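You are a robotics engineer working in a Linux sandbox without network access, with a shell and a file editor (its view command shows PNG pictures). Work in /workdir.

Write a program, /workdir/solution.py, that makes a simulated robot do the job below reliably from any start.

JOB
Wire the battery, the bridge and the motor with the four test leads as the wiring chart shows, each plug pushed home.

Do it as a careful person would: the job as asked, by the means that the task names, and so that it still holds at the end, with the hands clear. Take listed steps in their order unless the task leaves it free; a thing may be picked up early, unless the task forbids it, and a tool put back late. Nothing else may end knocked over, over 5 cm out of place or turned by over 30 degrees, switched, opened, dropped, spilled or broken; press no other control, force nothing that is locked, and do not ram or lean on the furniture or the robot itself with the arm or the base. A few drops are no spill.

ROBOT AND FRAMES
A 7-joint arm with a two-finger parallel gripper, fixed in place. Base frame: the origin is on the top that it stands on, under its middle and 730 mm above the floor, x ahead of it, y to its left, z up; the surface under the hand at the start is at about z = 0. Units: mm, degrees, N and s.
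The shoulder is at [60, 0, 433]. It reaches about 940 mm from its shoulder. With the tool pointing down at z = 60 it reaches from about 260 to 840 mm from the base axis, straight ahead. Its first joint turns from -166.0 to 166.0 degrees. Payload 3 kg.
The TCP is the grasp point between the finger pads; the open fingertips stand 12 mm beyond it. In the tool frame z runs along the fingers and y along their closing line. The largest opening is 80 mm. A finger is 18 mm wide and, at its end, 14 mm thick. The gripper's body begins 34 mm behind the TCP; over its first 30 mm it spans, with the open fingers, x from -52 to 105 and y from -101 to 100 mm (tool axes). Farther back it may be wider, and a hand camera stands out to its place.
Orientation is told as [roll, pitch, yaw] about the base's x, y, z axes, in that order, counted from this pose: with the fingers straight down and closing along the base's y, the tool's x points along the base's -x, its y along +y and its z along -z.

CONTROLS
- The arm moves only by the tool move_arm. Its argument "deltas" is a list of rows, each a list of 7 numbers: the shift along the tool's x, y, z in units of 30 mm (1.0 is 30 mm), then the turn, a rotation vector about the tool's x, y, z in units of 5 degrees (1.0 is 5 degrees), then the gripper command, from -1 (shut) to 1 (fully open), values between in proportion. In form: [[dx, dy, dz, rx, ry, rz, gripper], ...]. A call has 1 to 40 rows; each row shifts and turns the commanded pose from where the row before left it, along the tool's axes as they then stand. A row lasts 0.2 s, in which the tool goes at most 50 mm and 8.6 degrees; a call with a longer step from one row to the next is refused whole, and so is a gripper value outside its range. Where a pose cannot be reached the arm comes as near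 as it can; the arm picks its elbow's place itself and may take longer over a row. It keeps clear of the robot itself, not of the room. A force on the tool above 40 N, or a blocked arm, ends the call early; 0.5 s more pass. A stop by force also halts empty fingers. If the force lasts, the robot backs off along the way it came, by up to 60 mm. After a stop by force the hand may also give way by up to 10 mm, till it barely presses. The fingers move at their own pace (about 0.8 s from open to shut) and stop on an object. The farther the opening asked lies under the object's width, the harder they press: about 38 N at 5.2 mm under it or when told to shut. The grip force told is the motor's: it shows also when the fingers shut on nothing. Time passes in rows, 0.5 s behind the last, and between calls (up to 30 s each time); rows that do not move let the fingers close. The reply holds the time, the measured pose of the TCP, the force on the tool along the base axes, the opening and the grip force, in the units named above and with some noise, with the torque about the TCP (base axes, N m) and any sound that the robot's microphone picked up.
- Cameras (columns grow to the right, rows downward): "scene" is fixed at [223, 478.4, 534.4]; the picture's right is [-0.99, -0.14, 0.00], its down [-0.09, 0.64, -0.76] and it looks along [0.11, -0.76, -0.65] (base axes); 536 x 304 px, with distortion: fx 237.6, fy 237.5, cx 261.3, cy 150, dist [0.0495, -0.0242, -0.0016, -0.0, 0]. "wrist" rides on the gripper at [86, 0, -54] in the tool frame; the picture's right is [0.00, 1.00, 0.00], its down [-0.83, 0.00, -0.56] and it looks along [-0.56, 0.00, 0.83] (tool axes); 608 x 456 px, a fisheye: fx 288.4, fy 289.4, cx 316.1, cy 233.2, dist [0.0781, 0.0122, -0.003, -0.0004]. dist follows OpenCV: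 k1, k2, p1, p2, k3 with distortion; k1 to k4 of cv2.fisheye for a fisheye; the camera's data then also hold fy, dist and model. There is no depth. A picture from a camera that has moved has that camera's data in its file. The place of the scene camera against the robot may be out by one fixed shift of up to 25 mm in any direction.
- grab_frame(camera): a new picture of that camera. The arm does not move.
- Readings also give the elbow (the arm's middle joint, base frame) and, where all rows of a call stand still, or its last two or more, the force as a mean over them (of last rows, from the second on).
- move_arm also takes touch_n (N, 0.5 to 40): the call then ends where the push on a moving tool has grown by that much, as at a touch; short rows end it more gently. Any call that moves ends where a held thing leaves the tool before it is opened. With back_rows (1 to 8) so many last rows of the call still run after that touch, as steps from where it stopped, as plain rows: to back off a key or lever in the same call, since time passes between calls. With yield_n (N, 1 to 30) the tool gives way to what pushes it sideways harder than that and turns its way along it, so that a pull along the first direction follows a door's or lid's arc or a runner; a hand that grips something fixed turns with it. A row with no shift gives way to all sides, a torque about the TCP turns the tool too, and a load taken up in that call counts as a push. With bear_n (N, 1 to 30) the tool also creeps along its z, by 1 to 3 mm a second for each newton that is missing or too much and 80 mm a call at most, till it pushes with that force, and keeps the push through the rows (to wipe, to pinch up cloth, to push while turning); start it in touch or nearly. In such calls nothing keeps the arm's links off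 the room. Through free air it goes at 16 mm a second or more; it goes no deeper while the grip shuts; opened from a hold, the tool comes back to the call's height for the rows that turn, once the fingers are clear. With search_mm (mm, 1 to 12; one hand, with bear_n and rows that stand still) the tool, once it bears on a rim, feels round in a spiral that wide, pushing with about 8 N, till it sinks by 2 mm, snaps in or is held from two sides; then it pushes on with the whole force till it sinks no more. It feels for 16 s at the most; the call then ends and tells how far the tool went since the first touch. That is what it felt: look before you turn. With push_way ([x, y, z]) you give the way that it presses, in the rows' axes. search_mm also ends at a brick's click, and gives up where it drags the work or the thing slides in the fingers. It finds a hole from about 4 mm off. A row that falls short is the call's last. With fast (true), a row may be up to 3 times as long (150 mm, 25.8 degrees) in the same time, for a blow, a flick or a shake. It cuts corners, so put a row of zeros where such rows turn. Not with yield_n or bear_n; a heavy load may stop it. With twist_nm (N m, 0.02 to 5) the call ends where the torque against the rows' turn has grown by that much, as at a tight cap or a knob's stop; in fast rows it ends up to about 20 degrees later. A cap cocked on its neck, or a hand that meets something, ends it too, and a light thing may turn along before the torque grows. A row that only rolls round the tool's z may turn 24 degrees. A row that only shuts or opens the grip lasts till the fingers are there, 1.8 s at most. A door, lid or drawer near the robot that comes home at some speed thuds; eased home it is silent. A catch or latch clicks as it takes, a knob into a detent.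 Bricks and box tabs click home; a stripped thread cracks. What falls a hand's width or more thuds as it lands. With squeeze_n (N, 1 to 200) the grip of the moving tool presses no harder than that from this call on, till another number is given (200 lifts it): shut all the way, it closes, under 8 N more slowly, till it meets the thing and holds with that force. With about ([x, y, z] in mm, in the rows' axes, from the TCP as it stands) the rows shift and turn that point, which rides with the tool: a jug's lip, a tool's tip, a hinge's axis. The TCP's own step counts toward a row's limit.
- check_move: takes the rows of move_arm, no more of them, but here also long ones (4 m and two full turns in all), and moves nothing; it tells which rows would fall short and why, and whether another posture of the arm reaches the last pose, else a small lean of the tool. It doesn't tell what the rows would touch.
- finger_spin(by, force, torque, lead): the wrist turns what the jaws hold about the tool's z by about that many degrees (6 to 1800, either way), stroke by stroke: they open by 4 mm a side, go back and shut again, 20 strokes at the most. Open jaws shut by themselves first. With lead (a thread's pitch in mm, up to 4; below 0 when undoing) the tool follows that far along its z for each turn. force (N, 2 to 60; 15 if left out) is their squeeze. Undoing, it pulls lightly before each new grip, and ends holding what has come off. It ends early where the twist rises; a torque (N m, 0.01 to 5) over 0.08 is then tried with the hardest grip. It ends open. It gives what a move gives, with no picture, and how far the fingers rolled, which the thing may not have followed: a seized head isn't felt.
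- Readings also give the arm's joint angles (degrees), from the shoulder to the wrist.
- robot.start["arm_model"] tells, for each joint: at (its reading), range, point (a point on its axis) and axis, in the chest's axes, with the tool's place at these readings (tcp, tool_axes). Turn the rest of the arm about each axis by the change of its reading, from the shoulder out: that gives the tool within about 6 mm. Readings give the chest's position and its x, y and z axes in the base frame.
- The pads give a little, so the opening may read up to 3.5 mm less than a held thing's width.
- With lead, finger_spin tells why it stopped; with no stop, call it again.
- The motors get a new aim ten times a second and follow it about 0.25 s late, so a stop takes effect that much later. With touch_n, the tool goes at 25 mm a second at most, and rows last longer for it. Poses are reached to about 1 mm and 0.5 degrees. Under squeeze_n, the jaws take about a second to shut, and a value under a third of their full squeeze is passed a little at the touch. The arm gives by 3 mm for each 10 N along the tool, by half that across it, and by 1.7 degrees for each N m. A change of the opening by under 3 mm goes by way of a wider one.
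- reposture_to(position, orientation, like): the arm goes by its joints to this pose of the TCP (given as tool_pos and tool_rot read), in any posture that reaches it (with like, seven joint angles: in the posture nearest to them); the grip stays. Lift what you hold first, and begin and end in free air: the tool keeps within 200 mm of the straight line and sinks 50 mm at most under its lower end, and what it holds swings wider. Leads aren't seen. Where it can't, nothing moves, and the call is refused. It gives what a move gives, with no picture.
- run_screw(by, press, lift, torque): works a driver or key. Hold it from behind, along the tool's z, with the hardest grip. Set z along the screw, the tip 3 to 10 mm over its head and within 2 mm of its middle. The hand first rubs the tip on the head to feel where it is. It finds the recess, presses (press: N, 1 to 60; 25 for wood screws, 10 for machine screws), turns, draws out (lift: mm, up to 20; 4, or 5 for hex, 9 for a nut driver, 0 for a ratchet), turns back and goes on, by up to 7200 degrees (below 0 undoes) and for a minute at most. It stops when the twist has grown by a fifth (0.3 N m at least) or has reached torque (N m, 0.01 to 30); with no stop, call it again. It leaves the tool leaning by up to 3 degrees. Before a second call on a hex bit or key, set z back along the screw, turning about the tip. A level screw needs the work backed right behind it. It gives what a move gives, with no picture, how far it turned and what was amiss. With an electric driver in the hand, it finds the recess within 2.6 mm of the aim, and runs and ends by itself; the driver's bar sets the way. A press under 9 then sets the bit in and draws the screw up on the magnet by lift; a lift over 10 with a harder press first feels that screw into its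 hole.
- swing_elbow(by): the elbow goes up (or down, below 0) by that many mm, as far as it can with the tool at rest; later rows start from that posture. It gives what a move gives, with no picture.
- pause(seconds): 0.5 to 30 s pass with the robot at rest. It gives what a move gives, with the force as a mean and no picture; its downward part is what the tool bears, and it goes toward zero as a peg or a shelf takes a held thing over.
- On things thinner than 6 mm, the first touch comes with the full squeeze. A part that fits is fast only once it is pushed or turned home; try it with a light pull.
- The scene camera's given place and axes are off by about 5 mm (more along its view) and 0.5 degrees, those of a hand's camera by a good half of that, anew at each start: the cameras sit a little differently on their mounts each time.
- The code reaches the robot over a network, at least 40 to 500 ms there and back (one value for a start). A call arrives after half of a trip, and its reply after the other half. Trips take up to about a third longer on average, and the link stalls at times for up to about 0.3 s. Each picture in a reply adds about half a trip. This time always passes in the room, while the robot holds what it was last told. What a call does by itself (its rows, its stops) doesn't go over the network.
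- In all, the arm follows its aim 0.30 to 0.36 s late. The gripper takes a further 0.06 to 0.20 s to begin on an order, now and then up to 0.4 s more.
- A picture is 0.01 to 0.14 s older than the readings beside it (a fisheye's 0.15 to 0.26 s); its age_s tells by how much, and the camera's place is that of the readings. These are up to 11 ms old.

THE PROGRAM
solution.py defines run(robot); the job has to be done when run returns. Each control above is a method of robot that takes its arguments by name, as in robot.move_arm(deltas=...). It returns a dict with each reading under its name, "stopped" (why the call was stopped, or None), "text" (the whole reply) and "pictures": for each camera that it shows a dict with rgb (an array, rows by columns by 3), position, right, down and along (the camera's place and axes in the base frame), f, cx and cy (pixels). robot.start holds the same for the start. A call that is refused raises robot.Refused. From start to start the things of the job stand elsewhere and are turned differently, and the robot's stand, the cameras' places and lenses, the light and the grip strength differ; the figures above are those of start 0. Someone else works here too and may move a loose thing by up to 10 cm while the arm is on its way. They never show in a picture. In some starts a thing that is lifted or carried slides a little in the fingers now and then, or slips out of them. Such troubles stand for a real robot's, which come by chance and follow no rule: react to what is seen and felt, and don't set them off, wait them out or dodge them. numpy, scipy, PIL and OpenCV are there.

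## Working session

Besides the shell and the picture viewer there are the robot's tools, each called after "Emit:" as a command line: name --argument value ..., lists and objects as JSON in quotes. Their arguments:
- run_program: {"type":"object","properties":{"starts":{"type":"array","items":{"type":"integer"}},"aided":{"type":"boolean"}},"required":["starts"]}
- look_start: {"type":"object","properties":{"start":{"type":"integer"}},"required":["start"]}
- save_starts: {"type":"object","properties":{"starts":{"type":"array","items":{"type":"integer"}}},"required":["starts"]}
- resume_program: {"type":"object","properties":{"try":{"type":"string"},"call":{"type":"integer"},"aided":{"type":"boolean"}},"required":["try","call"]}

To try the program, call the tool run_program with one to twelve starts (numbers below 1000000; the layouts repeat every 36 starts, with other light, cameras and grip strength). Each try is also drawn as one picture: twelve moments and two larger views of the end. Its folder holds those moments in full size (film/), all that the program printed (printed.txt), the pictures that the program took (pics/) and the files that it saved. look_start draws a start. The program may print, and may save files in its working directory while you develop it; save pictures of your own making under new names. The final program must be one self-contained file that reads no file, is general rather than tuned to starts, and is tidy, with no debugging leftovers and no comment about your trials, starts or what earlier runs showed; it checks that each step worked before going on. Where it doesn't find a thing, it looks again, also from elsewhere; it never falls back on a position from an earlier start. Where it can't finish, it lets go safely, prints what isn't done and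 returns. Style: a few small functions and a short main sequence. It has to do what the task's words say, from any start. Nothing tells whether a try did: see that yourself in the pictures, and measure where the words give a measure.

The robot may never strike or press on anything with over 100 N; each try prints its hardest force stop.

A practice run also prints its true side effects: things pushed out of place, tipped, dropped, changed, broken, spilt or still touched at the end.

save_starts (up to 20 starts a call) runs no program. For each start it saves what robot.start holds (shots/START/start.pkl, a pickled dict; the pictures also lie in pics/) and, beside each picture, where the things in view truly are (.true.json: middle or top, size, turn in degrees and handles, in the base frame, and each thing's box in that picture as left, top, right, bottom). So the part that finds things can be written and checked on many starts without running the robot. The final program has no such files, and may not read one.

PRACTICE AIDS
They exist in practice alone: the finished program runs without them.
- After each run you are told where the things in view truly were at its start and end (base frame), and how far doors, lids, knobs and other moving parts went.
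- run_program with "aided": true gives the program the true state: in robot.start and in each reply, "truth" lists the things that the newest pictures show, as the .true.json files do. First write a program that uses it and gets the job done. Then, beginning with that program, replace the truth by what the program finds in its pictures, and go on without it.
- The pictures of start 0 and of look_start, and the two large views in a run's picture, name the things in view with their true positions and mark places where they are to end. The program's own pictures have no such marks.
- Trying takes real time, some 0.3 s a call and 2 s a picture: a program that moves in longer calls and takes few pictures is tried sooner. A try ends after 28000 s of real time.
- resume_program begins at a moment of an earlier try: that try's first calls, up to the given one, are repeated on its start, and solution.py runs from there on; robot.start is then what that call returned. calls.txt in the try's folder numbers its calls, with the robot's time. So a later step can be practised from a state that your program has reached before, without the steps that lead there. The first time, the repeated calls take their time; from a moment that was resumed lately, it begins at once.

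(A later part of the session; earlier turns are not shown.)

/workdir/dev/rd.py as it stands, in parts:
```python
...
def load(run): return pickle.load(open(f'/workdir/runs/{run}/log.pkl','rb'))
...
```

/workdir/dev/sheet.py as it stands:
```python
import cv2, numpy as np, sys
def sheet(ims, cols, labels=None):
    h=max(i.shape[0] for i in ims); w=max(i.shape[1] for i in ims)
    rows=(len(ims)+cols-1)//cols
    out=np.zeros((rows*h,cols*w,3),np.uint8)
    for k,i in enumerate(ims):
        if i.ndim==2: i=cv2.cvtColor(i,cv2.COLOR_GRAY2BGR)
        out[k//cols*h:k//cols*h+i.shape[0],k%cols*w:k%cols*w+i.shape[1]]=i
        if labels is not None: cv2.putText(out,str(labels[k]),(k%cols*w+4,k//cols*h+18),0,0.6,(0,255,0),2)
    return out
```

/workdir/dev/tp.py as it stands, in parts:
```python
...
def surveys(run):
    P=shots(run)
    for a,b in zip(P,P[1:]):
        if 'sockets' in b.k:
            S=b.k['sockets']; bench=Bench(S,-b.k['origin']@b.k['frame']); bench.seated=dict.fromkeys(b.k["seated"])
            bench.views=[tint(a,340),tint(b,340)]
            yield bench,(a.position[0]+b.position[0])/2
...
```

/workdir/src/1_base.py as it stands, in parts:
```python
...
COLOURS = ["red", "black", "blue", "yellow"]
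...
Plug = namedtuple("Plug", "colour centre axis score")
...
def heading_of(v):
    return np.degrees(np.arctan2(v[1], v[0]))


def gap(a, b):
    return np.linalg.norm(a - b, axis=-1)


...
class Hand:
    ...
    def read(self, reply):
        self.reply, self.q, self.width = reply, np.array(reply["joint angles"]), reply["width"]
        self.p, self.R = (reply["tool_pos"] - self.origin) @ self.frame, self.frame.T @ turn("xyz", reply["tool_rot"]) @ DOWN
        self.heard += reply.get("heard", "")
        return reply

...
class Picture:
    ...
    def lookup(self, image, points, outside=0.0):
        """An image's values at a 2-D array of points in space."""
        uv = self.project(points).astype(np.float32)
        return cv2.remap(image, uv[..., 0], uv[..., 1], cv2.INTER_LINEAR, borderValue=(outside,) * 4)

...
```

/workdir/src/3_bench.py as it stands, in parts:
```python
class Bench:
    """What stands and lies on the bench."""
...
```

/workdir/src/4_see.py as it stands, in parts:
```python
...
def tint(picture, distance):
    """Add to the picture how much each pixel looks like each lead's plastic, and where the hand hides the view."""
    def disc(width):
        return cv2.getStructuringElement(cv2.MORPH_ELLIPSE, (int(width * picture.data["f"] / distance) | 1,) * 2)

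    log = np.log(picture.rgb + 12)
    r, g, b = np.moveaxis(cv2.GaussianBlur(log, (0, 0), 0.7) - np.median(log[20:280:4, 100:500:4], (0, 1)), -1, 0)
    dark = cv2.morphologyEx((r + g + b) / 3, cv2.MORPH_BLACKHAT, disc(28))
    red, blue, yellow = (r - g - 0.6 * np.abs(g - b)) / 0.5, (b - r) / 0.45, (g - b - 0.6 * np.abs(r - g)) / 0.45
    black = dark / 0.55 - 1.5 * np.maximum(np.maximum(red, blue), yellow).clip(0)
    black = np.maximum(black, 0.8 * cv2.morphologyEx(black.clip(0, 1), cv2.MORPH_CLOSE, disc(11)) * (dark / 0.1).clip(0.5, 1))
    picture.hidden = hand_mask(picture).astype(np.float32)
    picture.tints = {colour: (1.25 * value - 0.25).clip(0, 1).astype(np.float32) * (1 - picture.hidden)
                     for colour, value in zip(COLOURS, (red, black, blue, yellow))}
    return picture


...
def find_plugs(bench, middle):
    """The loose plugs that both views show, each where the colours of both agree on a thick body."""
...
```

```bash
cd /workdir; cat src/6_act.py
```

```text
def check_hold(hand):
    if hand.width < 8:
        raise Trouble("the plug is not in the fingers")


def take(hand, bench, plug, manner):
    """Look at a lying plug from close by and grip it; if a lead gets between the fingers, grip a little higher."""
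    bench.tried.append(plug)
    p, R, opening = grip_pose(plug, *manner)
    hand.travel(hover(p, R), R)
    hand.grip(opening)
    p, R, _ = grip_pose(look_closely(hand, plug), *manner)
    if not hand.move(p + 25 * UP, R) or (not hand.move(p, step=2.5, touch_n=5) and hand.p[2] > p[2] + 3.5):
        raise Trouble("something is in the fingers' way")
    hand.grip(0)
    if hand.width > 13:
        say('wide', hand.width)
        hand.grip(opening)
        hand.move(p + 4 * UP)
        hand.grip(0)
    if not 8 < hand.width < 13:
        raise Trouble("the fingers did not close on the plug")
    hand.look()  # dbg


def lift(hand, height):
    hand.move(hand.aim[0] * [1, 1, 0] + height * UP, step=20)
    check_hold(hand)


def lay_down(hand, place, manner):
    """Bring the held plug down pin first, so that its lead trails behind it, and let go."""
    p, R, _ = grip_pose(place, manner[0], 0, *manner[2:])
    hand.travel(hover(p, R), R)
    hand.move(p - 25 * place.axis + 50 * UP)
    hand.move(p - 8 * place.axis + 14 * UP)
    hand.move(p + UP, step=2.5, touch_n=4)
    hand.grip(26)
    hand.move(hover(p, R))


def lay_out(hand, bench, socket, held):
    """Lift the whole lead by the held plug, let its other end down far in front, and drag it low to the socket.

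    The lead is then taut, and with the hand turned it passes beside the fingers, not under the plug. Return the hand's pose for home.
    """
    front = Plug(WIRING[socket], bench.sockets[socket] + 350 * way(-98), way(-98), 1)
    line = free_place(hand, bench, front, bench.sockets[socket], [350]).axis
    p, R = plan_seat(hand, bench, socket, held, heading_of(line) + 50)
    say('lay out', round(heading_of(line)), round(heading_of(R[:, 0])))
    far = (p + 465 * line) * [1, 1, 0]
    lift(hand, 220)
    hand.travel(far + 440 * UP, R)
    hand.move(far + 310 * UP)
    hand.move(p + 200 * line + 110 * UP, step=20)
    hand.travel(*hand.aim)
    hand.move(p + 110 * line + 28 * UP)
    hand.move(p + 15 * line + 26 * UP, step=5, touch_n=10)
    return p, R


def carry(hand, bench, socket, held):
    """Bring the second plug of a lead over its socket; after a failure from higher up, so that the lead falls otherwise."""
    p, R = plan_seat(hand, bench, socket, held)
    lift(hand, 130)
    hand.travel(hover(p, R) + 45 * bench.unrest * UP, R)
    hand.move(p + [0, 12 * bench.unrest, 60 + 45 * bench.unrest])
    hand.move(p + [0, 12 * bench.unrest, 36])
    return p, R


def brush(hand, p, R, start):
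    """Feel for the box's top and skim the pin around the socket, to brush leads aside. Return p at the height that was felt."""
    ring = p + 10 * np.array([way(start + angle) for angle in range(0, 406, 18)])
    hand.move(ring[0] + 24 * UP, R, step=4, touch_n=8)
    hand.look()  # dbg
    hand.move(ring[0] + 8 * UP, step=1.2, touch_n=4)
    felt = (hand.p[2] - p[2] - 15) * UP
    check_hold(hand)
    ok = hand.follow(ring + felt + 16.3 * UP, touch_n=8)
    say('brush', round(felt[2], 1), '' if ok else 'stopped')
    return p + felt.clip(-3, 4)


def poke(hand, p, R, tilt, back, aside):
    """Push the held plug down once; tell whether it went in."""
    aim = p - back * way(heading_of(R[:, 0])) + aside * R[:, 1]
    hand.move(aim + 21 * UP, R @ turn("y", tilt), step=2.5, touch_n=15)
    aim -= ((hand.p - hand.aim[0]) * [1, 1, 0]).clip(-1.5, 1.5)
    if tilt == -2: hand.look()  # dbg
    hand.heard = ""
    hand.move(aim + 19 * UP)
    hand.move(aim - 12 * UP, step=1.2, touch_n=20)
    say('push', tilt, back, aside, round(hand.p[2] - p[2], 1), hand.heard)
    entered = hand.p[2] < p[2] + 7
    if entered and "snap" not in hand.heard:
        hand.move(hand.aim[0] - 20 * UP, step=1.2, touch_n=28)
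        say('harder', round(hand.p[2] - p[2], 1), hand.heard)
    check_hold(hand)
    if not entered:
        hand.move(aim + 24 * UP)
    return entered


def viewpoint(p, R):
    return p + 70 * way(heading_of(R[:, 0])) + 35 * UP


def plug_in(hand, bench, socket, held):
    """Bring the held plug to its socket, push it home, let go and draw back to the viewpoint."""
    p, R = (carry if bench.anchor(WIRING[socket]) else lay_out)(hand, bench, socket, held)
    for n, aim in enumerate(POKES):
        if n % 3 == 0:
            home = brush(hand, p, R, -70 + 40 * n + 100 * bench.whim())
        if poke(hand, home, R, *aim):
            break
    else:
        raise Trouble("the plug did not go in")
    hand.grip(22)
    bench.seated[socket] = p, R
    hand.move(viewpoint(p, R), R, step=8)


def revisit(hand, p, R):
    if gap(hand.p, viewpoint(p, R)) > 5:
        hand.travel(hover(viewpoint(p, R), R), R)
    hand.move(viewpoint(p, R), R)


def replug(hand, bench, socket):
    """Take a plug out of its socket and put it in anew."""
    bench.failures[socket] += 1
    bench.unrest = min(bench.failures[socket], 2)
    del bench.seated[socket]
    p, R = bench.seated[socket] = plan_seat(hand, bench, socket, HELD)
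    bench.checked.discard(socket)
    revisit(hand, p, R)
    hand.grip(24)
    if not hand.move(p + UP, step=3, touch_n=8):
        hand.move(viewpoint(p, R), step=8)
        raise Trouble(f"the plug in {socket} cannot be reached")
    hand.grip(0)
    if hand.width > 8:
        hand.move(p + 28 * UP, step=3)
        check_hold(hand)
    del bench.seated[socket]
    check_hold(hand)
    plug_in(hand, bench, socket, HELD)


def inspect(hand, bench, socket):
    """See that a plug stands as low as the others, in more views if in doubt. One that does not is put in anew."""
    p, R = bench.seated[socket]
    usual, margin = np.median([*bench.heights.values(), 0]), 1.2 + 1 / (1 + len(bench.heights))
    revisit(hand, p, R)
    heights = []
    for aside in (0, -18, 18, -36, 36):
        if aside:
            hand.move(viewpoint(p, R) + aside * R[:, 1], step=8)
        heights.append(plug_height(hand.look(), bench.sockets[socket]))
        height = np.median([h for h in heights if abs(h - usual) < 5] or [np.inf])
        if height < usual + margin - (aside == 0) * 0.4:
            break
    say('height', socket, np.round(heights, 1), round(usual, 1))
    hand.move(hover(*hand.aim))
    if height < usual + margin:
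        bench.heights[socket] = height
        bench.checked.add(socket)
    else:
        say('TROUBLE high')
        replug(hand, bench, socket)


def work_on(hand, bench, socket):
    """Look at the bench and take the next step for this socket: plug a plug in, lay one ready, or lay its lead out anew."""
    colour, anchor = WIRING[socket], bench.anchor(WIRING[socket])
    survey(hand, bench, (170 if colour in ("red", "black") else 330) + 60 * (bench.whim() - bench.whim()), 50 if anchor and bench.failures[socket] % 2 == 0 else 0)
    say('plugs', *[f"{t.colour[:3]}{np.round(t.centre).astype(int)}{heading_of(t.axis):.0f}/{t.score:.2f}" for t in bench.plugs])
    plugs, nothing = [plug for plug in bench.plugs if plug.colour == colour], (np.inf, None, None, None)
    flat = [plug for plug in plugs if plug.centre[2] < 8.5 and abs(plug.axis[2]) < 0.12]
    cost, manner, plug, *_ = min([nothing] + [(*plan_grip(hand, bench, plug, LEANING), plug) for plug in flat], key=lambda plan: plan[0])
    if cost < 8:
        say('pick', plug.centre.round(), round(heading_of(plug.axis)), manner[1], manner[4], round(cost, 1))
        take(hand, bench, plug, manner)
        return plug_in(hand, bench, socket, (8 * way(heading_of(hand.R[:, 0])) + (plug.centre[2] - hand.p[2]) * UP) @ hand.R)
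    cost, manner, place, plug = min([nothing] + [(*plan_shift(hand, bench, plug), plug) for plug in plugs], key=lambda plan: plan[0])
    if cost < (14 if anchor else np.inf):
        say('shift', np.round(plug.centre), round(heading_of(plug.axis)), '->', place.centre.round(), round(heading_of(place.axis)), manner, round(cost, 1))
        take(hand, bench, plug, manner)
        lift(hand, 90)
        return lay_down(hand, place, manner)
    if not anchor or not bench.failures[socket]:
        raise Trouble(f"no loose {colour} plug was found within reach")
    say('rescue')
    return replug(hand, bench, anchor)


def let_go(hand, bench, socket):
    """Lay a plug that is still held on the bench, and raise the open hand."""
    if hand.opening == 0 and hand.width > 8 and hand.p[2] > 30:
        hand.move(hand.p * [1, 1, 0] + max(130, hand.p[2]) * UP)
        tail = bench.sockets[bench.anchor(WIRING[socket]) or socket]
        try:
            lay_down(hand, free_place(hand, bench, Plug(WIRING[socket], hand.p, UP, 1), tail, range(200, 281, 20)), LEANING[0])
        except Trouble:
            hand.move(hand.p * [1, 1, 0] + 16 * UP, step=4, touch_n=4)
    hand.grip(30)
    hand.move(hand.p * [1, 1, 0] + max(150, hand.p[2]) * UP)


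def wire_up(hand, bench):
    """Go on until each socket has been seen to hold its plug, or too much has failed."""
    bench.checked.clear()
    for _ in range(70):
        todo = [name for name in WIRING if name not in bench.checked]
        if not todo or sum(bench.failures.values()) > 16:
            return
        if hand.reply["clock"] > 1250: return  # dbg
        socket = min(todo, key=lambda name: bench.failures[name] // 5)
        bench.unrest = min(bench.failures[socket], 2)
        if socket not in bench.seated or socket in bench.heights: say('==', socket)  # dbg
        try:
            (inspect if socket in bench.seated else work_on)(hand, bench, socket)
        except (Trouble, hand.robot.Refused):
            import sys; say('TROUBLE', sys.exc_info()[1])  # dbg
            bench.failures[socket] += 1
            let_go(hand, bench, socket)


def run(robot):
    hand = Hand(robot)
    bench = find_bench(hand)
    if bench is None:
        print("Not done: the sockets were not found, so no lead is plugged in.")
        return
    wire_up(hand, bench)
    if len(bench.checked) == len(WIRING):
        wire_up(hand, bench)
    hand.move(hand.p * [1, 1, 0] + max(220, hand.p[2]) * UP)
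    hand.grip(80)
    hand.look_from(np.array([260, -160, 380]), -90, 10)  # dbg
    for socket, colour in WIRING.items():
        if socket not in bench.checked:
            print(f"Not done: no {colour} plug was seen to be home in {socket}.")
```

```bash
cd /workdir; ls runs | tail -30; ls dev; cat dev/tr.py dev/sv.py dev/rd.py; ls runs/017*
```

```text
011_start7
012_start22
012_start35
012_start7
013_start17
013_start22
013_start35
013_start7
014_start0
014_start13
014_start19
014_start28
014_start4
014_start9
015_start0
015_start13
015_start19
015_start21
015_start27
015_start28
015_start34
015_start4
015_start5
015_start9
016_start21
016_start26
016_start28
016_start34
017_start26
017_start34
a.png
act_v2.py
b.png
base.py
build.sh
cam.py
core.py
crop.py
e1.py
e2.py
inh.py
kin.py
lay.pkl
lay.py
m2.py
mast.py
mv.py
r2.py
r3.py
rd.py
reach.py
s0.png
s1.png
s2.png
seat.py
sh.py
sh2.py
sheet.py
sock.py
sv.py
t1.py
t2.py
tilt.py
top.py
tp.py
tq.py
tr.py
tr.sh
v15
w0.png
w1.png
wrap.py
import sys,re
# condensed trace: only blocks that are not plain successes, unless -a
every='-a' in sys.argv
for r in [a for a in sys.argv[1:] if a!='-a']:
    print('---',r); blocks=[]; n='0'
    for l in open(f'/workdir/runs/{r}/trace.txt'):
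        l=l.strip()
        if l[:1].isdigit():
            n=l.split()[0]
            if 'stopped' in l and 'changed by as much' not in l and blocks: blocks[-1].append('!'+n+l[l.index('] ',l.index(' q[')):][1:45])
            continue
        l=re.sub(r'np.float64|(?<=\.\d\d)\d+|\.(?=[ \]])','',l); l=re.sub(r' +',' ',l).replace('[ ','[').replace(' ]',']').replace(', ',',')
        if l.startswith('=='): blocks.append([f'{n}{l[2:]}'])
        elif blocks and not l.startswith(('plugs','hscore')) and not (l.startswith('close') and float(l.split()[-1])>.75 and not every): blocks[-1].append(l.replace('TROUBLE','T:').replace('push 0 0 0','push').replace('height ','h '))
    for b in blocks:
        t='|'.join(b)
        if every or 'T:' in t or '!' in t or 'harder' in t or t.count('push')>1: print(t[:330])
from tp import *
run=sys.argv[1]; want=[int(a) for a in sys.argv[2:]]; T=[];lab=[]
for bench,mid in surveys(run):
    if any(0<=bench.views[1].i-w<9 for w in want):
        pl=find_plugs(bench,mid)
        print(bench.views[1].i,[f'{p.colour[:3]}{p.centre.round()}{heading_of(p.axis):.0f}/{p.score:.2f}' for p in pl],'TRUE',[f'{t.colour[:3]}{t.centre.round()}{heading_of(t.axis):.0f}t{t.score}' for t in bench.views[1].true if t.score>20])
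        for v in bench.views: T+= [draw(v,pl)[:340],tintim(v)[:340]]; lab+=[v.i,'']
cv2.imwrite('a.png',sheet(T,2,lab))
import pickle, sys, numpy as np, cv2
sys.path.insert(0,'/workdir/dev')
from sheet import sheet
import glob
def lib():
    import types
    m=types.ModuleType('lib'); m.say=lambda *a:None
    exec(''.join(open(f).read() for f in sorted(glob.glob('/workdir/src/[0-9]_*.py'))),m.__dict__)
    return m
L=lib(); globals().update({k:v for k,v in L.__dict__.items() if not k.startswith('__')})
def load(run): return pickle.load(open(f'/workdir/runs/{run}/log.pkl','rb'))
def shots(run):
    out=[]; log=load(run); info=[k for n,k,r in log if 'sockets' in k]
    for i,(n,k,r) in enumerate(log):
        if 'tool_pos' in r: last=r
        if n=='grab_frame' and 'wrist' in r['pictures'] and 'frame' in k:
            o,F=k['origin'],k['frame']; d=dict(r['pictures']['wrist']); d['position']=d['position']-o
            d.update({key:d[key]@F for key in ('position','right','down','along')})
            p=Picture(d,F.T@turn('xyz',last['tool_rot'])@DOWN,k['mount'],(last['tool_pos']-o)@F,last['width']); p.i=i; p.k=k; p.run=run
            p.true=[Plug(t['name'].split()[0],(np.array(t['centre'])-o)@F-2*way(t['yaw']+90)@F,way(t['yaw']+90)@F,t['tilt']) for t in r.get('truth') or [] if 'plug' in t['name']]
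            p.truth=r.get('truth'); out.append(p)
    return out
def bgr(p,g=0.75): return (255*(p.rgb[...,::-1]/255)**g).astype(np.uint8)
def contact(run,ids=None,cols=4,s=0.65,name='/workdir/dev/a.png'):
    P=[p for p in shots(run) if ids is None or p.i in ids]
    cv2.imwrite(name,sheet([cv2.resize(bgr(p),None,fx=s,fy=s,interpolation=cv2.INTER_AREA) for p in P],cols,[p.i for p in P]))
runs/017_start26:
calls.txt
film
film.png
log.pkl
pics
printed.txt
solution.py
trace.txt

runs/017_start34:
calls.txt
film
film.png
log.pkl
pics
printed.txt
solution.py
trace.txt
```

```bash
cd /workdir/dev; python tr.py 017_start26 -a; cat tp.py; cat top.py
```

```text
--- 017_start26
12 IN+|pick [237 -189 6] -5 0 0 4.0|close [0.7 -0.2 0] 0 0.97|lay out -100 -50|brush 0.1|push -2 0 0 0.8 snap|h IN+ [-0.2] 0.0
46 +12 V|pick [116 -289 6] -95 0 0 2.7|close [0.4 0.5 0] 0 0.97|brush 0.0|push -2 0 0 0.6 snap|h +12 V [-0.2] -0.1
78 IN-|pick [139 -114 6] 6 -12 0 4.3|close [0.1 0.8 0] 0 0.79|lay out -100 -50|brush -0.7|push -2 0 0 14.9|push -5 1.5 0 14.5|push 4 0 0 14.9|brush -0.8|push -2 0 0 14.9|push -5 5 0 6.2|harder 3.3|h IN- [3 2.5 3 2.5 3.3] -0.2|T: high|lay out -108 -50|brush -0.7|push -2 0 0 0.3 snap|h IN- [-0.2] -0.2
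170 0 V|pick [113 -337 6] -101 0 0 3.1|close [-0.6 1.7 0] 0 0.81|brush -0.6|push -2 0 0 0.7 snap|h 0 V [-1] -0.2
202 OUT A|shift [436 -156 6] -180 -> [388 -268 6] -148 (0,0,0,0,-3) 3.4|close [1.1 0.5 0] 1 0.95
221 OUT A|pick [387 -267 6] -150 0 0 2.5|close [-0.6 1.2 0] 0 0.94|lay out -100 -50|brush -1.1|push -2 0 0 14.7|push -5 1.5 0 0.4 snap|h OUT A [-0.6] -0.2
258 SLOW|pick [154 -302 6] -94 -12 0 5.0|close [0.4 1.8 0] 0 0.88|brush -1.5|push -2 0 0 0.6 snap|h SLOW [-0.7] -0.2
287 OUT B|T: no loose yellow plug was found within reach
294 OUT B|pick [329 -276 6] -80 0 0 4.6|close [0.4 -16.8 0] -4 0.62|T: the yellow plug is not where it was
303 OUT B|shift [327 -279 15] -83 -> [289 -282 6] -100 (0,0,0,0,0) 4.5|close [2.1 -18.3 0] 0 0.66|T: the yellow plug is not where it was
312 OUT B|T: no loose yellow plug was found within reach
318 OUT B|shift [328 -280 13] -82 -> [254 -270 6] -116 (180,0,0,0,0) 7.8|close [3.1 -15.3 0] 0 0.57|T: the yellow plug is not where it was
327 COMMON|T: no loose yellow plug was found within reach
333 COMMON|T: no loose yellow plug was found within reach
339 COMMON|T: no loose yellow plug was found within reach
345 COMMON|shift [334 -374 58] -87 -> [253 -353 6] -124 (0,0,0,0,0) 2.9|close [2.1 7.7 0] 2 0.63|T: the yellow plug is not where it was
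354 COMMON|shift [332 -360 56] -87 -> [286 -359 6] -108 (0,0,0,0,0) 3.6|close [4.3 -12.7 0] 0 0.65|T: the yellow plug is not where it was
363 OUT B|T: no loose yellow plug was found within reach
369 OUT B|T: no loose yellow plug was found within reach
375 OUT B|T: no loose yellow plug was found within reach
381 OUT B|pick [322 -202 6] 88 24 3 6.4|close [1.1 1.5 0] 0 0.68|T: something is in the fingers' way
392 OUT B|pick [321 -238 6] 100 0 0 4.5|close [2.3 -7.2 0] 0 0.68|T: the yellow plug is not where it was
402 COMMON|pick [321 -238 6] 99 12 0 7.3|close [2.3 -8 0] 0 0.69|T: the yellow plug is not where it was|real 1478.34
from rd import *
import time
np.set_printoptions(suppress=True,linewidth=200,precision=1)
def surveys(run):
    P=shots(run)
    for a,b in zip(P,P[1:]):
        if 'sockets' in b.k:
            S=b.k['sockets']; bench=Bench(S,-b.k['origin']@b.k['frame']); bench.seated=dict.fromkeys(b.k["seated"])
            bench.views=[tint(a,340),tint(b,340)]
            yield bench,(a.position[0]+b.position[0])/2
def draw(v,plugs):
    im=bgr(v).copy()
    for p in plugs:
        u=v.project(np.array([p.centre,p.centre+p.axis*40])); cv2.line(im,tuple(u[0].round().astype(int).tolist()),tuple(u[1].round().astype(int).tolist()),(0,255,0),1); cv2.putText(im,f'{p.colour[:3]}{p.score:.2f}',tuple((u[0]+5).astype(int).tolist()),0,.35,(255,255,255))
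    return im
def tintim(v):
    t=v.tints; return (255*(t['red'][...,None]*[0,0,1]+t['blue'][...,None]*[1,.3,0]+t['yellow'][...,None]*[0,1,1]+t['black'][...,None]*[1,1,1]+v.hidden[...,None]*.3).clip(0,1)).astype(np.uint8)
def compare(bench,plugs,mid,quiet=False):
    T=[]
    for v in bench.views:
        for t in v.true:
            if all(gap(t.centre,o.centre)>3 for o in T): T.append(t)
    out=[]; used=set()
    for t in T:
        if t.score<20 and abs(t.centre[2]-54)<4: continue
        c=[p for p in plugs if p.colour==t.colour and gap(p.centre,t.centre)<15]
        if not c:
            if abs(t.centre[0]-mid)<250: out.append(f'MISS {t.colour} {t.centre} tilt{t.score}')
            continue
        p=min(c,key=lambda p:gap(p.centre,t.centre)); used.add(id(p)); d=(heading_of(p.axis)-heading_of(t.axis)+180)%360-180
        e=p.centre-t.centre-(4*t.axis if abs(d)>90 else 0); e=turn('z',-heading_of(p.axis))@e; dd=(d+90)%180-90
        if not quiet or abs(t.centre[0]-mid)<250 and (np.abs(e).max()>3 or abs(dd)>8 or p.score<.6): out.append(f'{t.colour[:3]} {t.centre.round()} {p.score:.2f} e{e} d{d:.0f} tilt{np.degrees(np.arcsin(p.axis[2])):.0f}/{90-t.score}')
    out+=[f'FALSE {p.colour} {p.centre} {p.score:.2f}' for p in plugs if id(p) not in used]
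    return out
if __name__=='__main__':
    ims=[]
    for run in sys.argv[1:]:
        for k,(bench,mid) in enumerate(surveys(run)):
            if k not in (0,2,4,9): continue
            t=time.time(); plugs=find_plugs(bench,mid); print(run,bench.views[0].i,round(time.time()-t,1),*compare(bench,plugs,mid),sep='\n   ')
            if k in(2,9): ims+=[draw(bench.views[0],plugs),tintim(bench.views[0]),tintim(bench.views[1])]
    cv2.imwrite('a.png',sheet(ims,3))
from rd import *
# rectified top views of the row at the first survey before given sockets
tiles=[];lab=[]
for run in sys.argv[2:]:
    P={p.i:p for p in shots(run)}; tr=open(f'/workdir/runs/{run}/trace.txt').read().split('\n')
    for s in sys.argv[1].split(','):
        ks=[k for k,l in enumerate(tr) if l=='== '+s]
        g=[int(l.split()[0]) for l in tr[ks[0]:ks[0]+12] if 'grab_frame' in l][:2] if ks else []
        if not g: tiles.append(np.zeros((180,450,3),np.uint8)); lab.append(''); continue
        x0={'0 V':-40,'OUT B':200,'COMMON':260,'IN-':-40,'OUT A':100}[s]
        x,y=np.meshgrid(np.arange(x0,x0+300,2/3),np.arange(60,-60,-2/3)); pts=np.stack([x,y,0*x+40],-1)
        p=min((P[i] for i in g),key=lambda p:p.lookup(hand_mask(p).astype(np.float32),pts).mean())
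        tiles.append(p.lookup(bgr(p),pts)); lab.append(run[9:]+'/'+str(p.i))
cv2.imwrite('a.png',sheet(tiles,4,lab))
```

```bash
cd /workdir/dev; python sv.py 017_start26 287 375
```

```text
292 [] TRUE ['yel[ 307. -183.    6.]-111t90', 'yel[ 324. -196.    6.]-131t90']
379 ['yel[ 332. -385.   65.]93/0.56'] TRUE ['yel[ 307. -183.    6.]-111t90', 'yel[ 324. -196.    6.]-131t90']
```

View /workdir/dev/a.png

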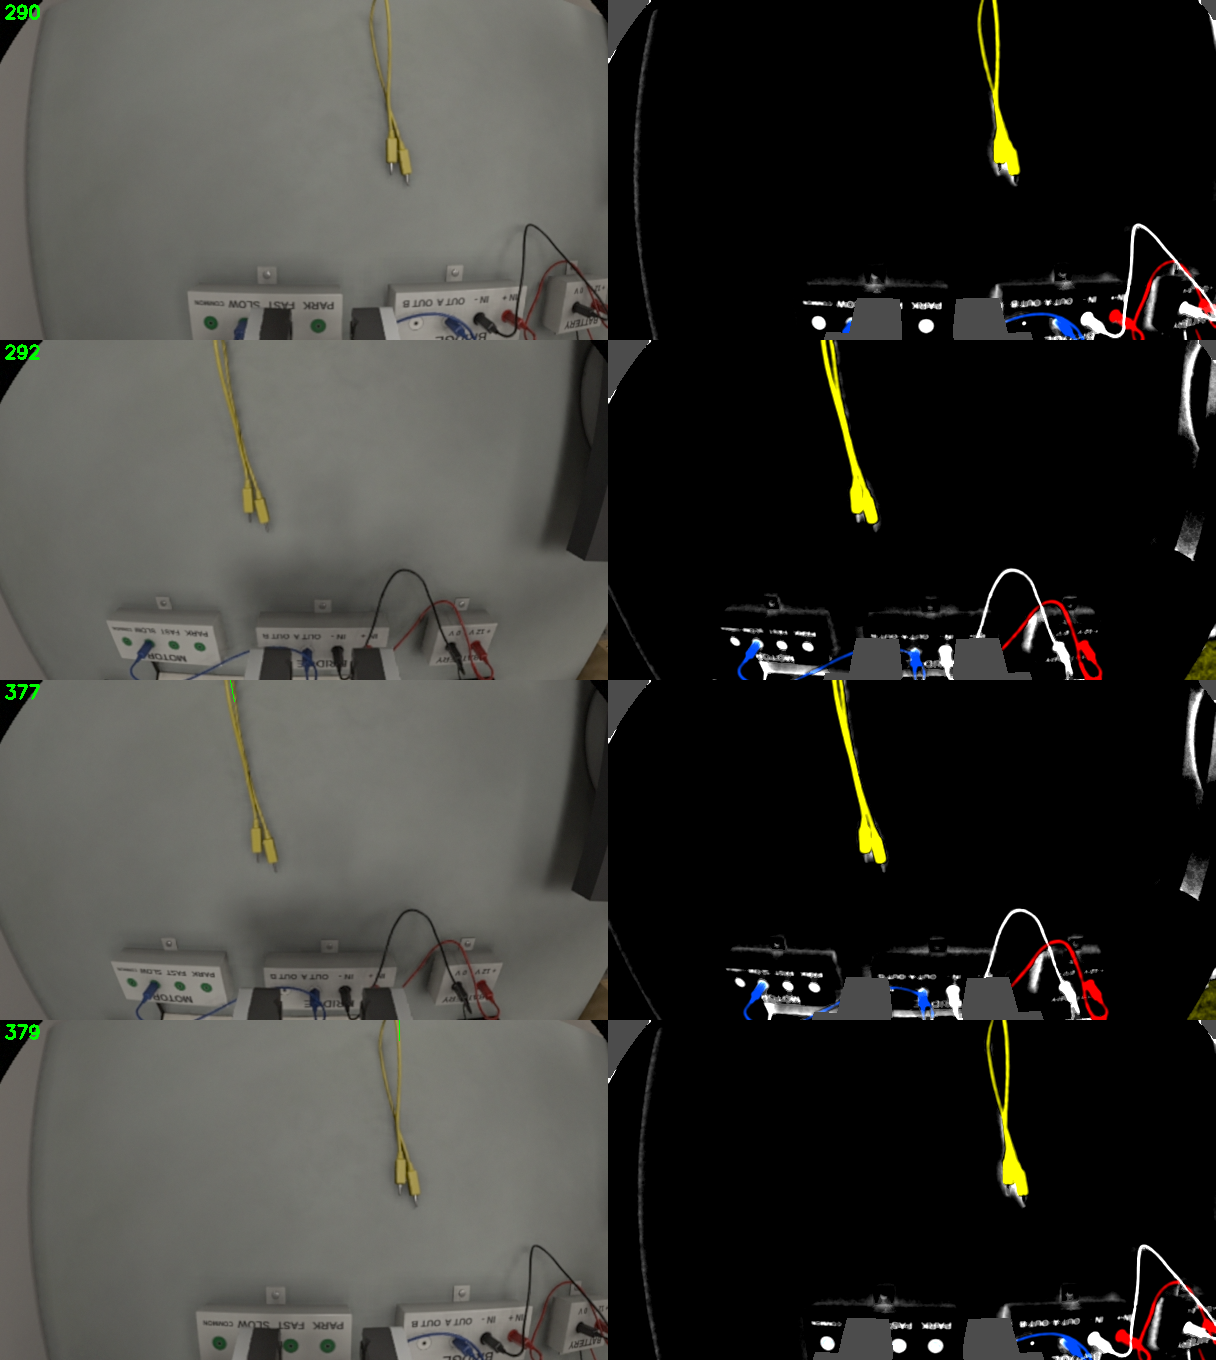

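```bash
cd /workdir/dev; cat tq.py; cat > raw.py <<'E'
from tp import *
def raw(picture,distance):
    def disc(width):
        return cv2.getStructuringElement(cv2.MORPH_ELLIPSE, (int(width * picture.data["f"] / distance) | 1,) * 2)
    log = np.log(picture.rgb + 12)
    r, g, b = np.moveaxis(cv2.GaussianBlur(log, (0, 0), 0.7) - np.median(log[20:280:4, 100:500:4], (0, 1)), -1, 0)
    dark = cv2.morphologyEx((r + g + b) / 3, cv2.MORPH_BLACKHAT, disc(28))
    red, blue, yellow = (r - g - 0.6 * np.abs(g - b)) / 0.5, (b - r) / 0.45, (g - b - 0.6 * np.abs(r - g)) / 0.45
    black = dark / 0.55 - 1.5 * np.maximum(np.maximum(red, blue), yellow).clip(0)
    return dict(zip(COLOURS,(red,black,blue,yellow)))
np.set_printoptions(precision=2)
for run in sys.argv[1:]:
    bench,mid=next(surveys(run)); out={c:[] for c in COLOURS}
    for v in bench.views:
        R=raw(v,340)
        for t in v.true:
            ac=np.cross(t.axis,t.centre-v.position); ac/=np.linalg.norm(ac)
            pts=t.centre+np.arange(-10,11,2)[:,None,None]*t.axis+np.arange(-12,12.1,1.5)[None,:,None]*ac
            if v.lookup(v.hidden,pts,1).max()>0: continue
            pr=v.lookup(R[t.colour].astype(np.float32),pts).mean(0); out[t.colour].append((pr.max(),(pr>0.6).sum()*1.5))
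    print(run,*[f"{c[:3]} {np.min(np.array(o)[:,0]):.1f}-{np.max(np.array(o)[:,0]):.1f} w{np.median(np.array(o)[:,1]):.0f}" for c,o in out.items() if o])
E
python raw.py $(ls ../runs | grep -E '^01[4-7]')
```

```text
from tp import *
for run in sys.argv[1:]:
    print(run); sc=[]
    for bench,mid in surveys(run):
        if 'all' not in sys.argv[0] and len(bench.seated)%2: continue
        plugs=find_plugs(bench,mid); c=compare(bench,plugs,mid,True); sc+=[p.score for p in plugs if p.colour=='black']
        if c: print('  ',bench.views[0].i,*c)
    print('  black',np.round(np.percentile(sc,[0,50]),2).tolist())
014_start0 red 1.9-2.0 w14 bla 1.6-1.9 w14 blu 1.3-1.8 w14 yel 1.6-2.0 w15
014_start13 red 1.6-1.9 w14 bla 1.9-2.5 w15 blu 1.2-1.5 w14 yel 1.7-1.9 w14
014_start19 red 1.7-1.9 w14 bla 1.8-2.0 w15 blu 1.2-1.4 w13 yel 1.7-1.9 w14
014_start28 red 1.7-2.0 w14 bla 1.8-2.2 w15 blu 1.1-1.5 w14 yel 1.5-1.9 w14
014_start4 red 1.7-2.1 w14 bla 1.7-2.2 w15 blu 1.4-1.7 w14 yel 1.3-1.9 w14
014_start9 red 1.7-1.9 w14 bla 1.4-2.1 w14 blu 1.1-1.6 w14 yel 1.5-1.8 w14
015_start0 red 1.7-1.9 w14 bla 1.3-2.1 w14 blu 1.2-1.9 w14 yel 1.6-2.0 w15
015_start13 red 1.7-1.8 w14 bla 1.5-2.0 w15 blu 1.1-1.7 w14 yel 1.3-1.9 w14
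015_start19 red 1.7-2.1 w14 bla 1.5-2.0 w14 blu 1.3-1.8 w14 yel 1.4-2.2 w15
015_start21 red 1.5-2.3 w14 bla 1.2-1.5 w14 blu 1.2-1.7 w14 yel 1.6-2.0 w14
015_start27 red 1.5-2.2 w14 bla 1.4-2.0 w13 blu 1.3-1.5 w14 yel 1.4-2.0 w14
015_start28 red 1.6-1.9 w14 bla 1.7-1.9 w15 blu 1.3-1.8 w14 yel 1.3-2.0 w14
015_start34 red 1.9-2.1 w15 bla 1.3-1.8 w14 blu 1.2-1.6 w14 yel 1.2-1.9 w14
015_start4 red 1.7-2.1 w14 bla 1.5-2.0 w14 blu 1.2-1.9 w14 yel 1.4-2.0 w14
015_start5 red 1.7-2.0 w14 bla 1.4-2.0 w14 blu 1.3-1.9 w14 yel 1.2-2.0 w14
015_start9 red 1.6-2.0 w14 bla 1.5-1.7 w14 blu 1.2-1.8 w14 yel 1.6-2.0 w14
016_start21 red 1.6-2.3 w14 bla 1.3-1.4 w14 blu 1.2-1.7 w13 yel 1.6-2.0 w15
016_start26 red 1.6-2.2 w14 bla 1.1-2.2 w14 blu 1.5-1.9 w12 yel 1.2-2.0 w14
016_start28 red 1.6-1.9 w15 bla 1.8-1.9 w15 blu 1.2-1.8 w14 yel 1.2-1.9 w14
016_start34 red 1.9-2.1 w15 bla 1.3-2.0 w14 blu 1.2-1.7 w13 yel 1.2-2.0 w14
017_start26 red 1.6-2.2 w14 bla 1.2-2.1 w14 blu 1.5-1.9 w13 yel 1.2-2.0 w14
017_start34 red 1.9-2.1 w14 bla 1.4-2.0 w14 blu 1.2-1.7 w13 yel 1.2-2.0 w14
```

```bash
cd /workdir/dev; nproc; cat > ev.py <<'E'
from tp import *
from multiprocessing import Pool
import cv2; cv2.setNumThreads(1)
def one(run):
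    rows=[]
    for bench,mid in surveys(run):
        plugs=find_plugs(bench,mid); T=[]
        for v in bench.views:
            for t in v.true:
                if all(gap(t.centre,o.centre)>3 for o in T): T.append(t)
        used=set()
        for t in T:
            if t.score<20 and abs(t.centre[2]-54)<4: continue
            c=[p for p in plugs if p.colour==t.colour and gap(p.centre,t.centre)<9]
            if not c:
                if abs(t.centre[0]-mid)<200: rows.append(('miss',run,bench.views[1].i,t.colour,t.centre.round().tolist(),0,0,0))
                continue
            p=min(c,key=lambda p:gap(p.centre,t.centre)); used.add(id(p)); d=(heading_of(p.axis)-heading_of(t.axis)+180)%360-180
            e=p.centre-t.centre-(4*t.axis if abs(d)>90 else 0)
            if abs(t.centre[0]-mid)<200: rows.append(('hit',run,bench.views[1].i,t.colour,t.centre.round().tolist(),p.score,np.linalg.norm(e),abs((d+90)%180-90)))
        rows+=[('false',run,bench.views[1].i,p.colour,p.centre.round().tolist(),p.score,0,0) for p in plugs if id(p) not in used]
    return rows
if __name__=='__main__':
    rows=sum(Pool(4).map(one,sys.argv[1:],1),[]); np.set_printoptions(precision=2)
    for c in COLOURS:
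        h=np.array([r[5:] for r in rows if r[0]=='hit' and r[3]==c]); print(c,len(h),'score',np.percentile(h[:,0],[0,5,50]),'err',np.percentile(h[:,1],[50,95,100]),'ang',np.percentile(h[:,2],[50,95,100]))
    for kind in ('miss','false'):
        R=[r for r in rows if r[0]==kind]; print(kind,len(R))
        last=None
        for r in R:
            if (r[1],r[3],r[4])!=last: print('  ',r[1][:3]+'_'+r[1][9:],r[2],r[3],[int(a) for a in r[4]],round(float(r[5]),2) or '',end=';')
            last=(r[1],r[3],r[4])
        print()
E
time OMP_NUM_THREADS=1 OPENBLAS_NUM_THREADS=1 python ev.py $(ls ../runs | grep -E '^01[5-7]')
```

```text
2
red 99 score [0.68 0.77 0.92] err [0.98 3.43 5.4 ] ang [ 0.75 19.85 79.6 ]
black 239 score [0.71 0.79 0.87] err [1.14 4.87 7.75] ang [ 0.56  7.34 85.78]
blue 353 score [0.79 0.87 0.9 ] err [0.87 1.91 5.62] ang [ 0.28  1.25 74.1 ]
yellow 429 score [0.62 0.91 0.92] err [1.11 1.93 2.8 ] ang [ 0.54  1.15 86.78]
miss 56
   015_0 16 black [241, -170, 6] ;   015_0 162 black [185, -213, 9] ;   015_13 272 red [185, -197, 9] ;   015_19 164 yellow [268, -122, 6] ;   015_19 414 red [24, 14, 58] ;   015_19 445 red [18, 23, 54] ;   015_19 538 red [18, 20, 60] ;   015_21 83 black [155, -93, 6] ;   015_21 83 blue [221, -215, 6] ;   015_5 96 black [217, -208, 6] ;   015_9 82 black [143, -148, 6] ;   015_9 161 black [107, -255, 6] ;   015_9 182 black [109, -259, 6] ;   015_9 182 black [214, -215, 6] ;   015_9 214 black [214, -224, 6] ;   015_9 281 blue [345, -216, 6] ;   016_28 341 yellow [266, -121, 6] ;   016_34 81 black [244, -82, 12] ;   016_34 111 black [134, -103, 10] ;   016_34 592 blue [261, -223, 6] ;   016_34 660 blue [245, -191, 6] ;   017_26 262 yellow [307, -183, 6] ;   017_26 262 yellow [324, -196, 6] ;   017_26 292 yellow [307, -183, 6] ;   017_26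 292 yellow [324, -196, 6] ;   017_26 298 yellow [307, -183, 6] ;   017_26 298 yellow [324, -196, 6] ;   017_26 307 yellow [307, -183, 6] ;   017_26 307 yellow [324, -196, 6] ;   017_26 316 yellow [307, -183, 6] ;   017_26 316 yellow [324, -196, 6] ;   017_26 322 yellow [307, -183, 6] ;   017_26 322 yellow [324, -196, 6] ;   017_26 331 yellow [307, -183, 6] ;   017_26 331 yellow [324, -196, 6] ;   017_26 337 yellow [307, -183, 6] ;   017_26 337 yellow [324, -196, 6] ;   017_26 343 yellow [307, -183, 6] ;   017_26 343 yellow [324, -196, 6] ;   017_26 349 yellow [307, -183, 6] ;   017_26 349 yellow [324, -196, 6] ;   017_26 358 yellow [307, -183, 6] ;   017_26 358 yellow [324, -196, 6] ;   017_26 367 yellow [307, -183, 6] ;   017_26 367 yellow [324, -196, 6] ;   017_26 373 yellow [307, -183, 6] ;   017_26 373 yellow [324, -196, 6] ;   017_26 379 yellow [307, -183, 6] ;   017_26 379 yellow [324, -196, 6] ;   017_26 385 yellow [307, -183, 6] ;   017_26 396 yellow [307, -182, 6] ;   017_26 396 yellow [324, -196, 6] ;
false 31
   015_0 16 black [543, 2, 33] 0.76;   015_0 162 black [185, -203, 6] 0.64;   015_0 171 black [544, 3, 33] 0.76;   015_13 272 red [191, -195, 16] 0.68;   015_19 164 yellow [277, -126, 6] 0.68;   015_19 291 red [10, -5, 63] 0.7;   015_21 83 black [158, -95, 15] 0.83;   015_21 83 blue [233, -215, 6] 0.72;   015_5 96 black [-110, -311, 50] 0.62;   015_9 82 black [-105, -362, 56] 0.7;   015_9 161 black [543, 3, 33] 0.75;   015_9 182 black [-105, -361, 55] 0.71;   015_9 182 black [-91, -356, 66] 0.67;   015_9 214 black [-106, -361, 55] 0.74;   015_9 221 black [-113, -364, 48] 0.73;   015_9 281 blue [353, -211, 6] 0.71;   016_28 341 yellow [277, -121, 6] 0.76;   016_34 81 black [543, 3, 34] 0.74;   016_34 111 black [133, -62, 15] 0.66;   016_34 592 blue [273,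 -217, 6] 0.73;   016_34 660 blue [250, -187, 14] 0.8;   016_34 1967 blue [250, -188, 15] 0.8;   017_26 298 yellow [328, -276, 6] 0.57;   017_26 307 yellow [328, -282, 14] 0.6;   017_26 322 yellow [327, -276, 13] 0.6;   017_26 343 yellow [326, -273, 6] 0.55;   017_26 349 yellow [333, -373, 61] 0.6;   017_26 358 yellow [333, -367, 58] 0.57;   017_26 379 yellow [332, -385, 65] 0.56;   017_26 396 yellow [321, -238, 6] 0.63;   017_26 396 yellow [326, -267, 6] 0.57;
real	9m14.094s
user	15m10.712s
sys	0m50.343s
```

```bash
cd /workdir/dev; cat > mk.py <<'E'
from tp import *
want={'015_start0':[16,162],'015_start13':[272,16],'015_start19':[164,291,414],'015_start21':[83,16],'015_start5':[96,16],'015_start9':[82,161,182,214,281],'016_start28':[341,16],'016_start34':[81,111,592,660],'017_start26':[262,292,298,307,349,379,396,16],'015_start27':[16],'015_start4':[16]}
out=[]
for run,ids in want.items():
    for bench,mid in surveys(run):
        if any(abs(bench.views[1].i-i)<2 for i in ids):
            out.append((run,mid,np.array(list(bench.sockets.values())),bench.base,list(bench.seated),[(v.data,v.tool,v.k['mount'],v.tcp,v.opening,v.i,[tuple(t) for t in v.true]) for v in bench.views]))
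pickle.dump(out,open('cases.pkl','wb')); print(len(out))
E
python mk.py
cat > ev2.py <<'E'
from tp import *
from multiprocessing import Pool
cv2.setNumThreads(1)
C=pickle.load(open('cases.pkl','rb'))
def case(k):
    run,mid,S,base,seated,V=C[k]; bench=Bench(S,base); bench.seated=dict.fromkeys(seated); bench.views=[]
    for d,tool,mount,tcp,op,i,true in V:
        v=tint(Picture(d,tool,mount,tcp,op),340); v.i=i; v.true=[Plug(*t) for t in true]; bench.views.append(v)
    return run,bench,mid
def one(k):
    rows=[]; run,bench,mid=case(k)
    plugs=find_plugs(bench,mid); T=[]
    for v in bench.views:
        for t in v.true:
            if all(gap(t.centre,o.centre)>3 for o in T): T.append(t)
    used=set()
    for t in T:
        if t.score<20 and abs(t.centre[2]-54)<4: continue
        c=[p for p in plugs if p.colour==t.colour and gap(p.centre,t.centre)<9]
        if not c:
            if abs(t.centre[0]-mid)<200: rows.append(('miss',run,bench.views[1].i,t.colour,t.centre.round().tolist(),0,0,0))
            continue
        p=min(c,key=lambda p:gap(p.centre,t.centre)); used.add(id(p)); d=(heading_of(p.axis)-heading_of(t.axis)+180)%360-180
        e=p.centre-t.centre-(4*t.axis if abs(d)>90 else 0)
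        if abs(t.centre[0]-mid)<200: rows.append(('hit',run,bench.views[1].i,t.colour,t.centre.round().tolist(),p.score,np.linalg.norm(e),abs((d+90)%180-90)))
    rows+=[('false',run,bench.views[1].i,p.colour,p.centre.round().tolist(),p.score,0,0) for p in plugs if id(p) not in used]
    return rows
if __name__=='__main__':
    rows=sum(Pool(2).map(one,range(len(C)),1),[]); np.set_printoptions(precision=2)
    for c in COLOURS:
        h=np.array([r[5:] for r in rows if r[0]=='hit' and r[3]==c]); print(c,len(h),'score',np.percentile(h[:,0],[0,10,50]),'err',np.percentile(h[:,1],[50,90,100]),'ang',np.percentile(h[:,2],[50,90,100]))
    for kind in ('miss','false'):
        R=[r for r in rows if r[0]==kind]; print(kind,len(R),*[f"{r[1][9:]}/{r[2]}{r[3][:3]}{[int(a) for a in r[4]]}{round(float(r[5]),2) or ''}".replace(' ','') for r in R])
E
export OMP_NUM_THREADS=1 OPENBLAS_NUM_THREADS=1
time python ev2.py
cd ../src; python - <<'E'
s=open('4_see.py').read()
s=s.replace("""    picture.tints = {colour: (1.25 * value - 0.25).clip(0, 1).astype(np.float32) * (1 - picture.hidden)
""","""    picture.tints = {colour: (1.6 * value / cv2.dilate(value, disc(12)).clip(1) - 0.35).clip(0, 1).astype(np.float32) * (1 - picture.hidden)
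""")
open('4_see.py','w').write(s)
E
cd ../dev; python ev2.py
```

```text
32
red 20 score [0.83 0.9  0.92] err [1.08 2.09 4.1 ] ang [ 0.53  1.28 68.44]
black 26 score [0.76 0.84 0.88] err [1.03 3.2  5.  ] ang [0.5  1.18 7.24]
blue 39 score [0.86 0.88 0.91] err [1.29 2.08 2.46] ang [ 0.45  1.24 74.1 ]
yellow 44 score [0.9  0.91 0.92] err [1.05 1.68 2.17] ang [0.59 1.11 1.53]
miss 33 0/16bla[241,-170,6] 0/162bla[185,-213,9] 13/272red[185,-197,9] 19/164yel[268,-122,6] 19/414red[24,14,58] 21/83bla[155,-93,6] 21/83blu[221,-215,6] 5/96bla[217,-208,6] 9/82bla[143,-148,6] 9/161bla[107,-255,6] 9/182bla[109,-259,6] 9/182bla[214,-215,6] 9/214bla[214,-224,6] 9/281blu[345,-216,6] 28/341yel[266,-121,6] 34/81bla[244,-82,12] 34/111bla[134,-103,10] 34/592blu[261,-223,6] 34/660blu[245,-191,6] 26/262yel[307,-183,6] 26/262yel[324,-196,6] 26/292yel[307,-183,6] 26/292yel[324,-196,6] 26/298yel[307,-183,6] 26/298yel[324,-196,6] 26/307yel[307,-183,6] 26/307yel[324,-196,6] 26/349yel[307,-183,6] 26/349yel[324,-196,6] 26/379yel[307,-183,6] 26/379yel[324,-196,6] 26/396yel[307,-182,6] 26/396yel[324,-196,6]
false 25 0/16bla[543,2,33]0.76 0/162bla[185,-203,6]0.64 13/272red[191,-195,16]0.68 19/164yel[277,-126,6]0.68 19/291red[10,-5,63]0.7 21/83bla[158,-95,15]0.83 21/83blu[233,-215,6]0.72 5/96bla[-110,-311,50]0.62 9/82bla[-105,-362,56]0.7 9/161bla[543,3,33]0.75 9/182bla[-105,-361,55]0.71 9/182bla[-91,-356,66]0.67 9/214bla[-106,-361,55]0.74 9/281blu[353,-211,6]0.71 28/341yel[277,-121,6]0.76 34/81bla[543,3,34]0.74 34/111bla[133,-62,15]0.66 34/592blu[273,-217,6]0.73 34/660blu[250,-187,14]0.8 26/298yel[328,-276,6]0.57 26/307yel[328,-282,14]0.6 26/349yel[333,-373,61]0.6 26/379yel[332,-385,65]0.56 26/396yel[321,-238,6]0.63 26/396yel[326,-267,6]0.57
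red 21 score [0.74 0.8  0.85] err [1.1  2.   3.36] ang [ 0.63  1.51 67.74]
black 23 score [0.61 0.69 0.75] err [1.21 3.25 5.1 ] ang [0.87 6.14 8.63]
blue 42 score [0.79 0.81 0.83] err [0.86 2.01 2.25] ang [ 0.44  1.49 73.72]
yellow 57 score [0.56 0.62 0.85] err [ 1.23  3.32 10.34] ang [ 0.51 35.93 80.58]
miss 19 0/16bla[241,-170,6] 0/16bla[248,-129,6] 0/162bla[185,-213,9] 19/164yel[268,-122,6] 19/414red[24,14,58] 21/83bla[190,-230,6] 21/83blu[221,-215,6] 5/17bla[188,-131,6] 5/96bla[217,-208,6] 9/82bla[143,-148,6] 9/161bla[107,-255,6] 9/182bla[109,-259,6] 9/182bla[214,-215,6] 9/214bla[214,-224,6] 28/16bla[102,-92,6] 28/16bla[81,-57,6] 26/349yel[324,-196,6] 26/379yel[324,-196,6] 27/16bla[94,-59,6]
false 11 19/164yel[279,-127,6]0.57 19/414red[15,7,67]0.7 21/83blu[231,-215,6]0.64 5/17bla[-114,-313,46]0.65 5/96bla[-113,-311,48]0.64 9/82bla[-108,-362,52]0.74 9/161bla[-103,-359,58]0.73 9/182bla[-104,-360,57]0.74 9/214bla[-108,-361,54]0.77 26/349yel[333,-373,61]0.61 26/379yel[332,-389,67]0.59
real	0m56.601s
user	1m42.059s
sys	0m4.814s
```

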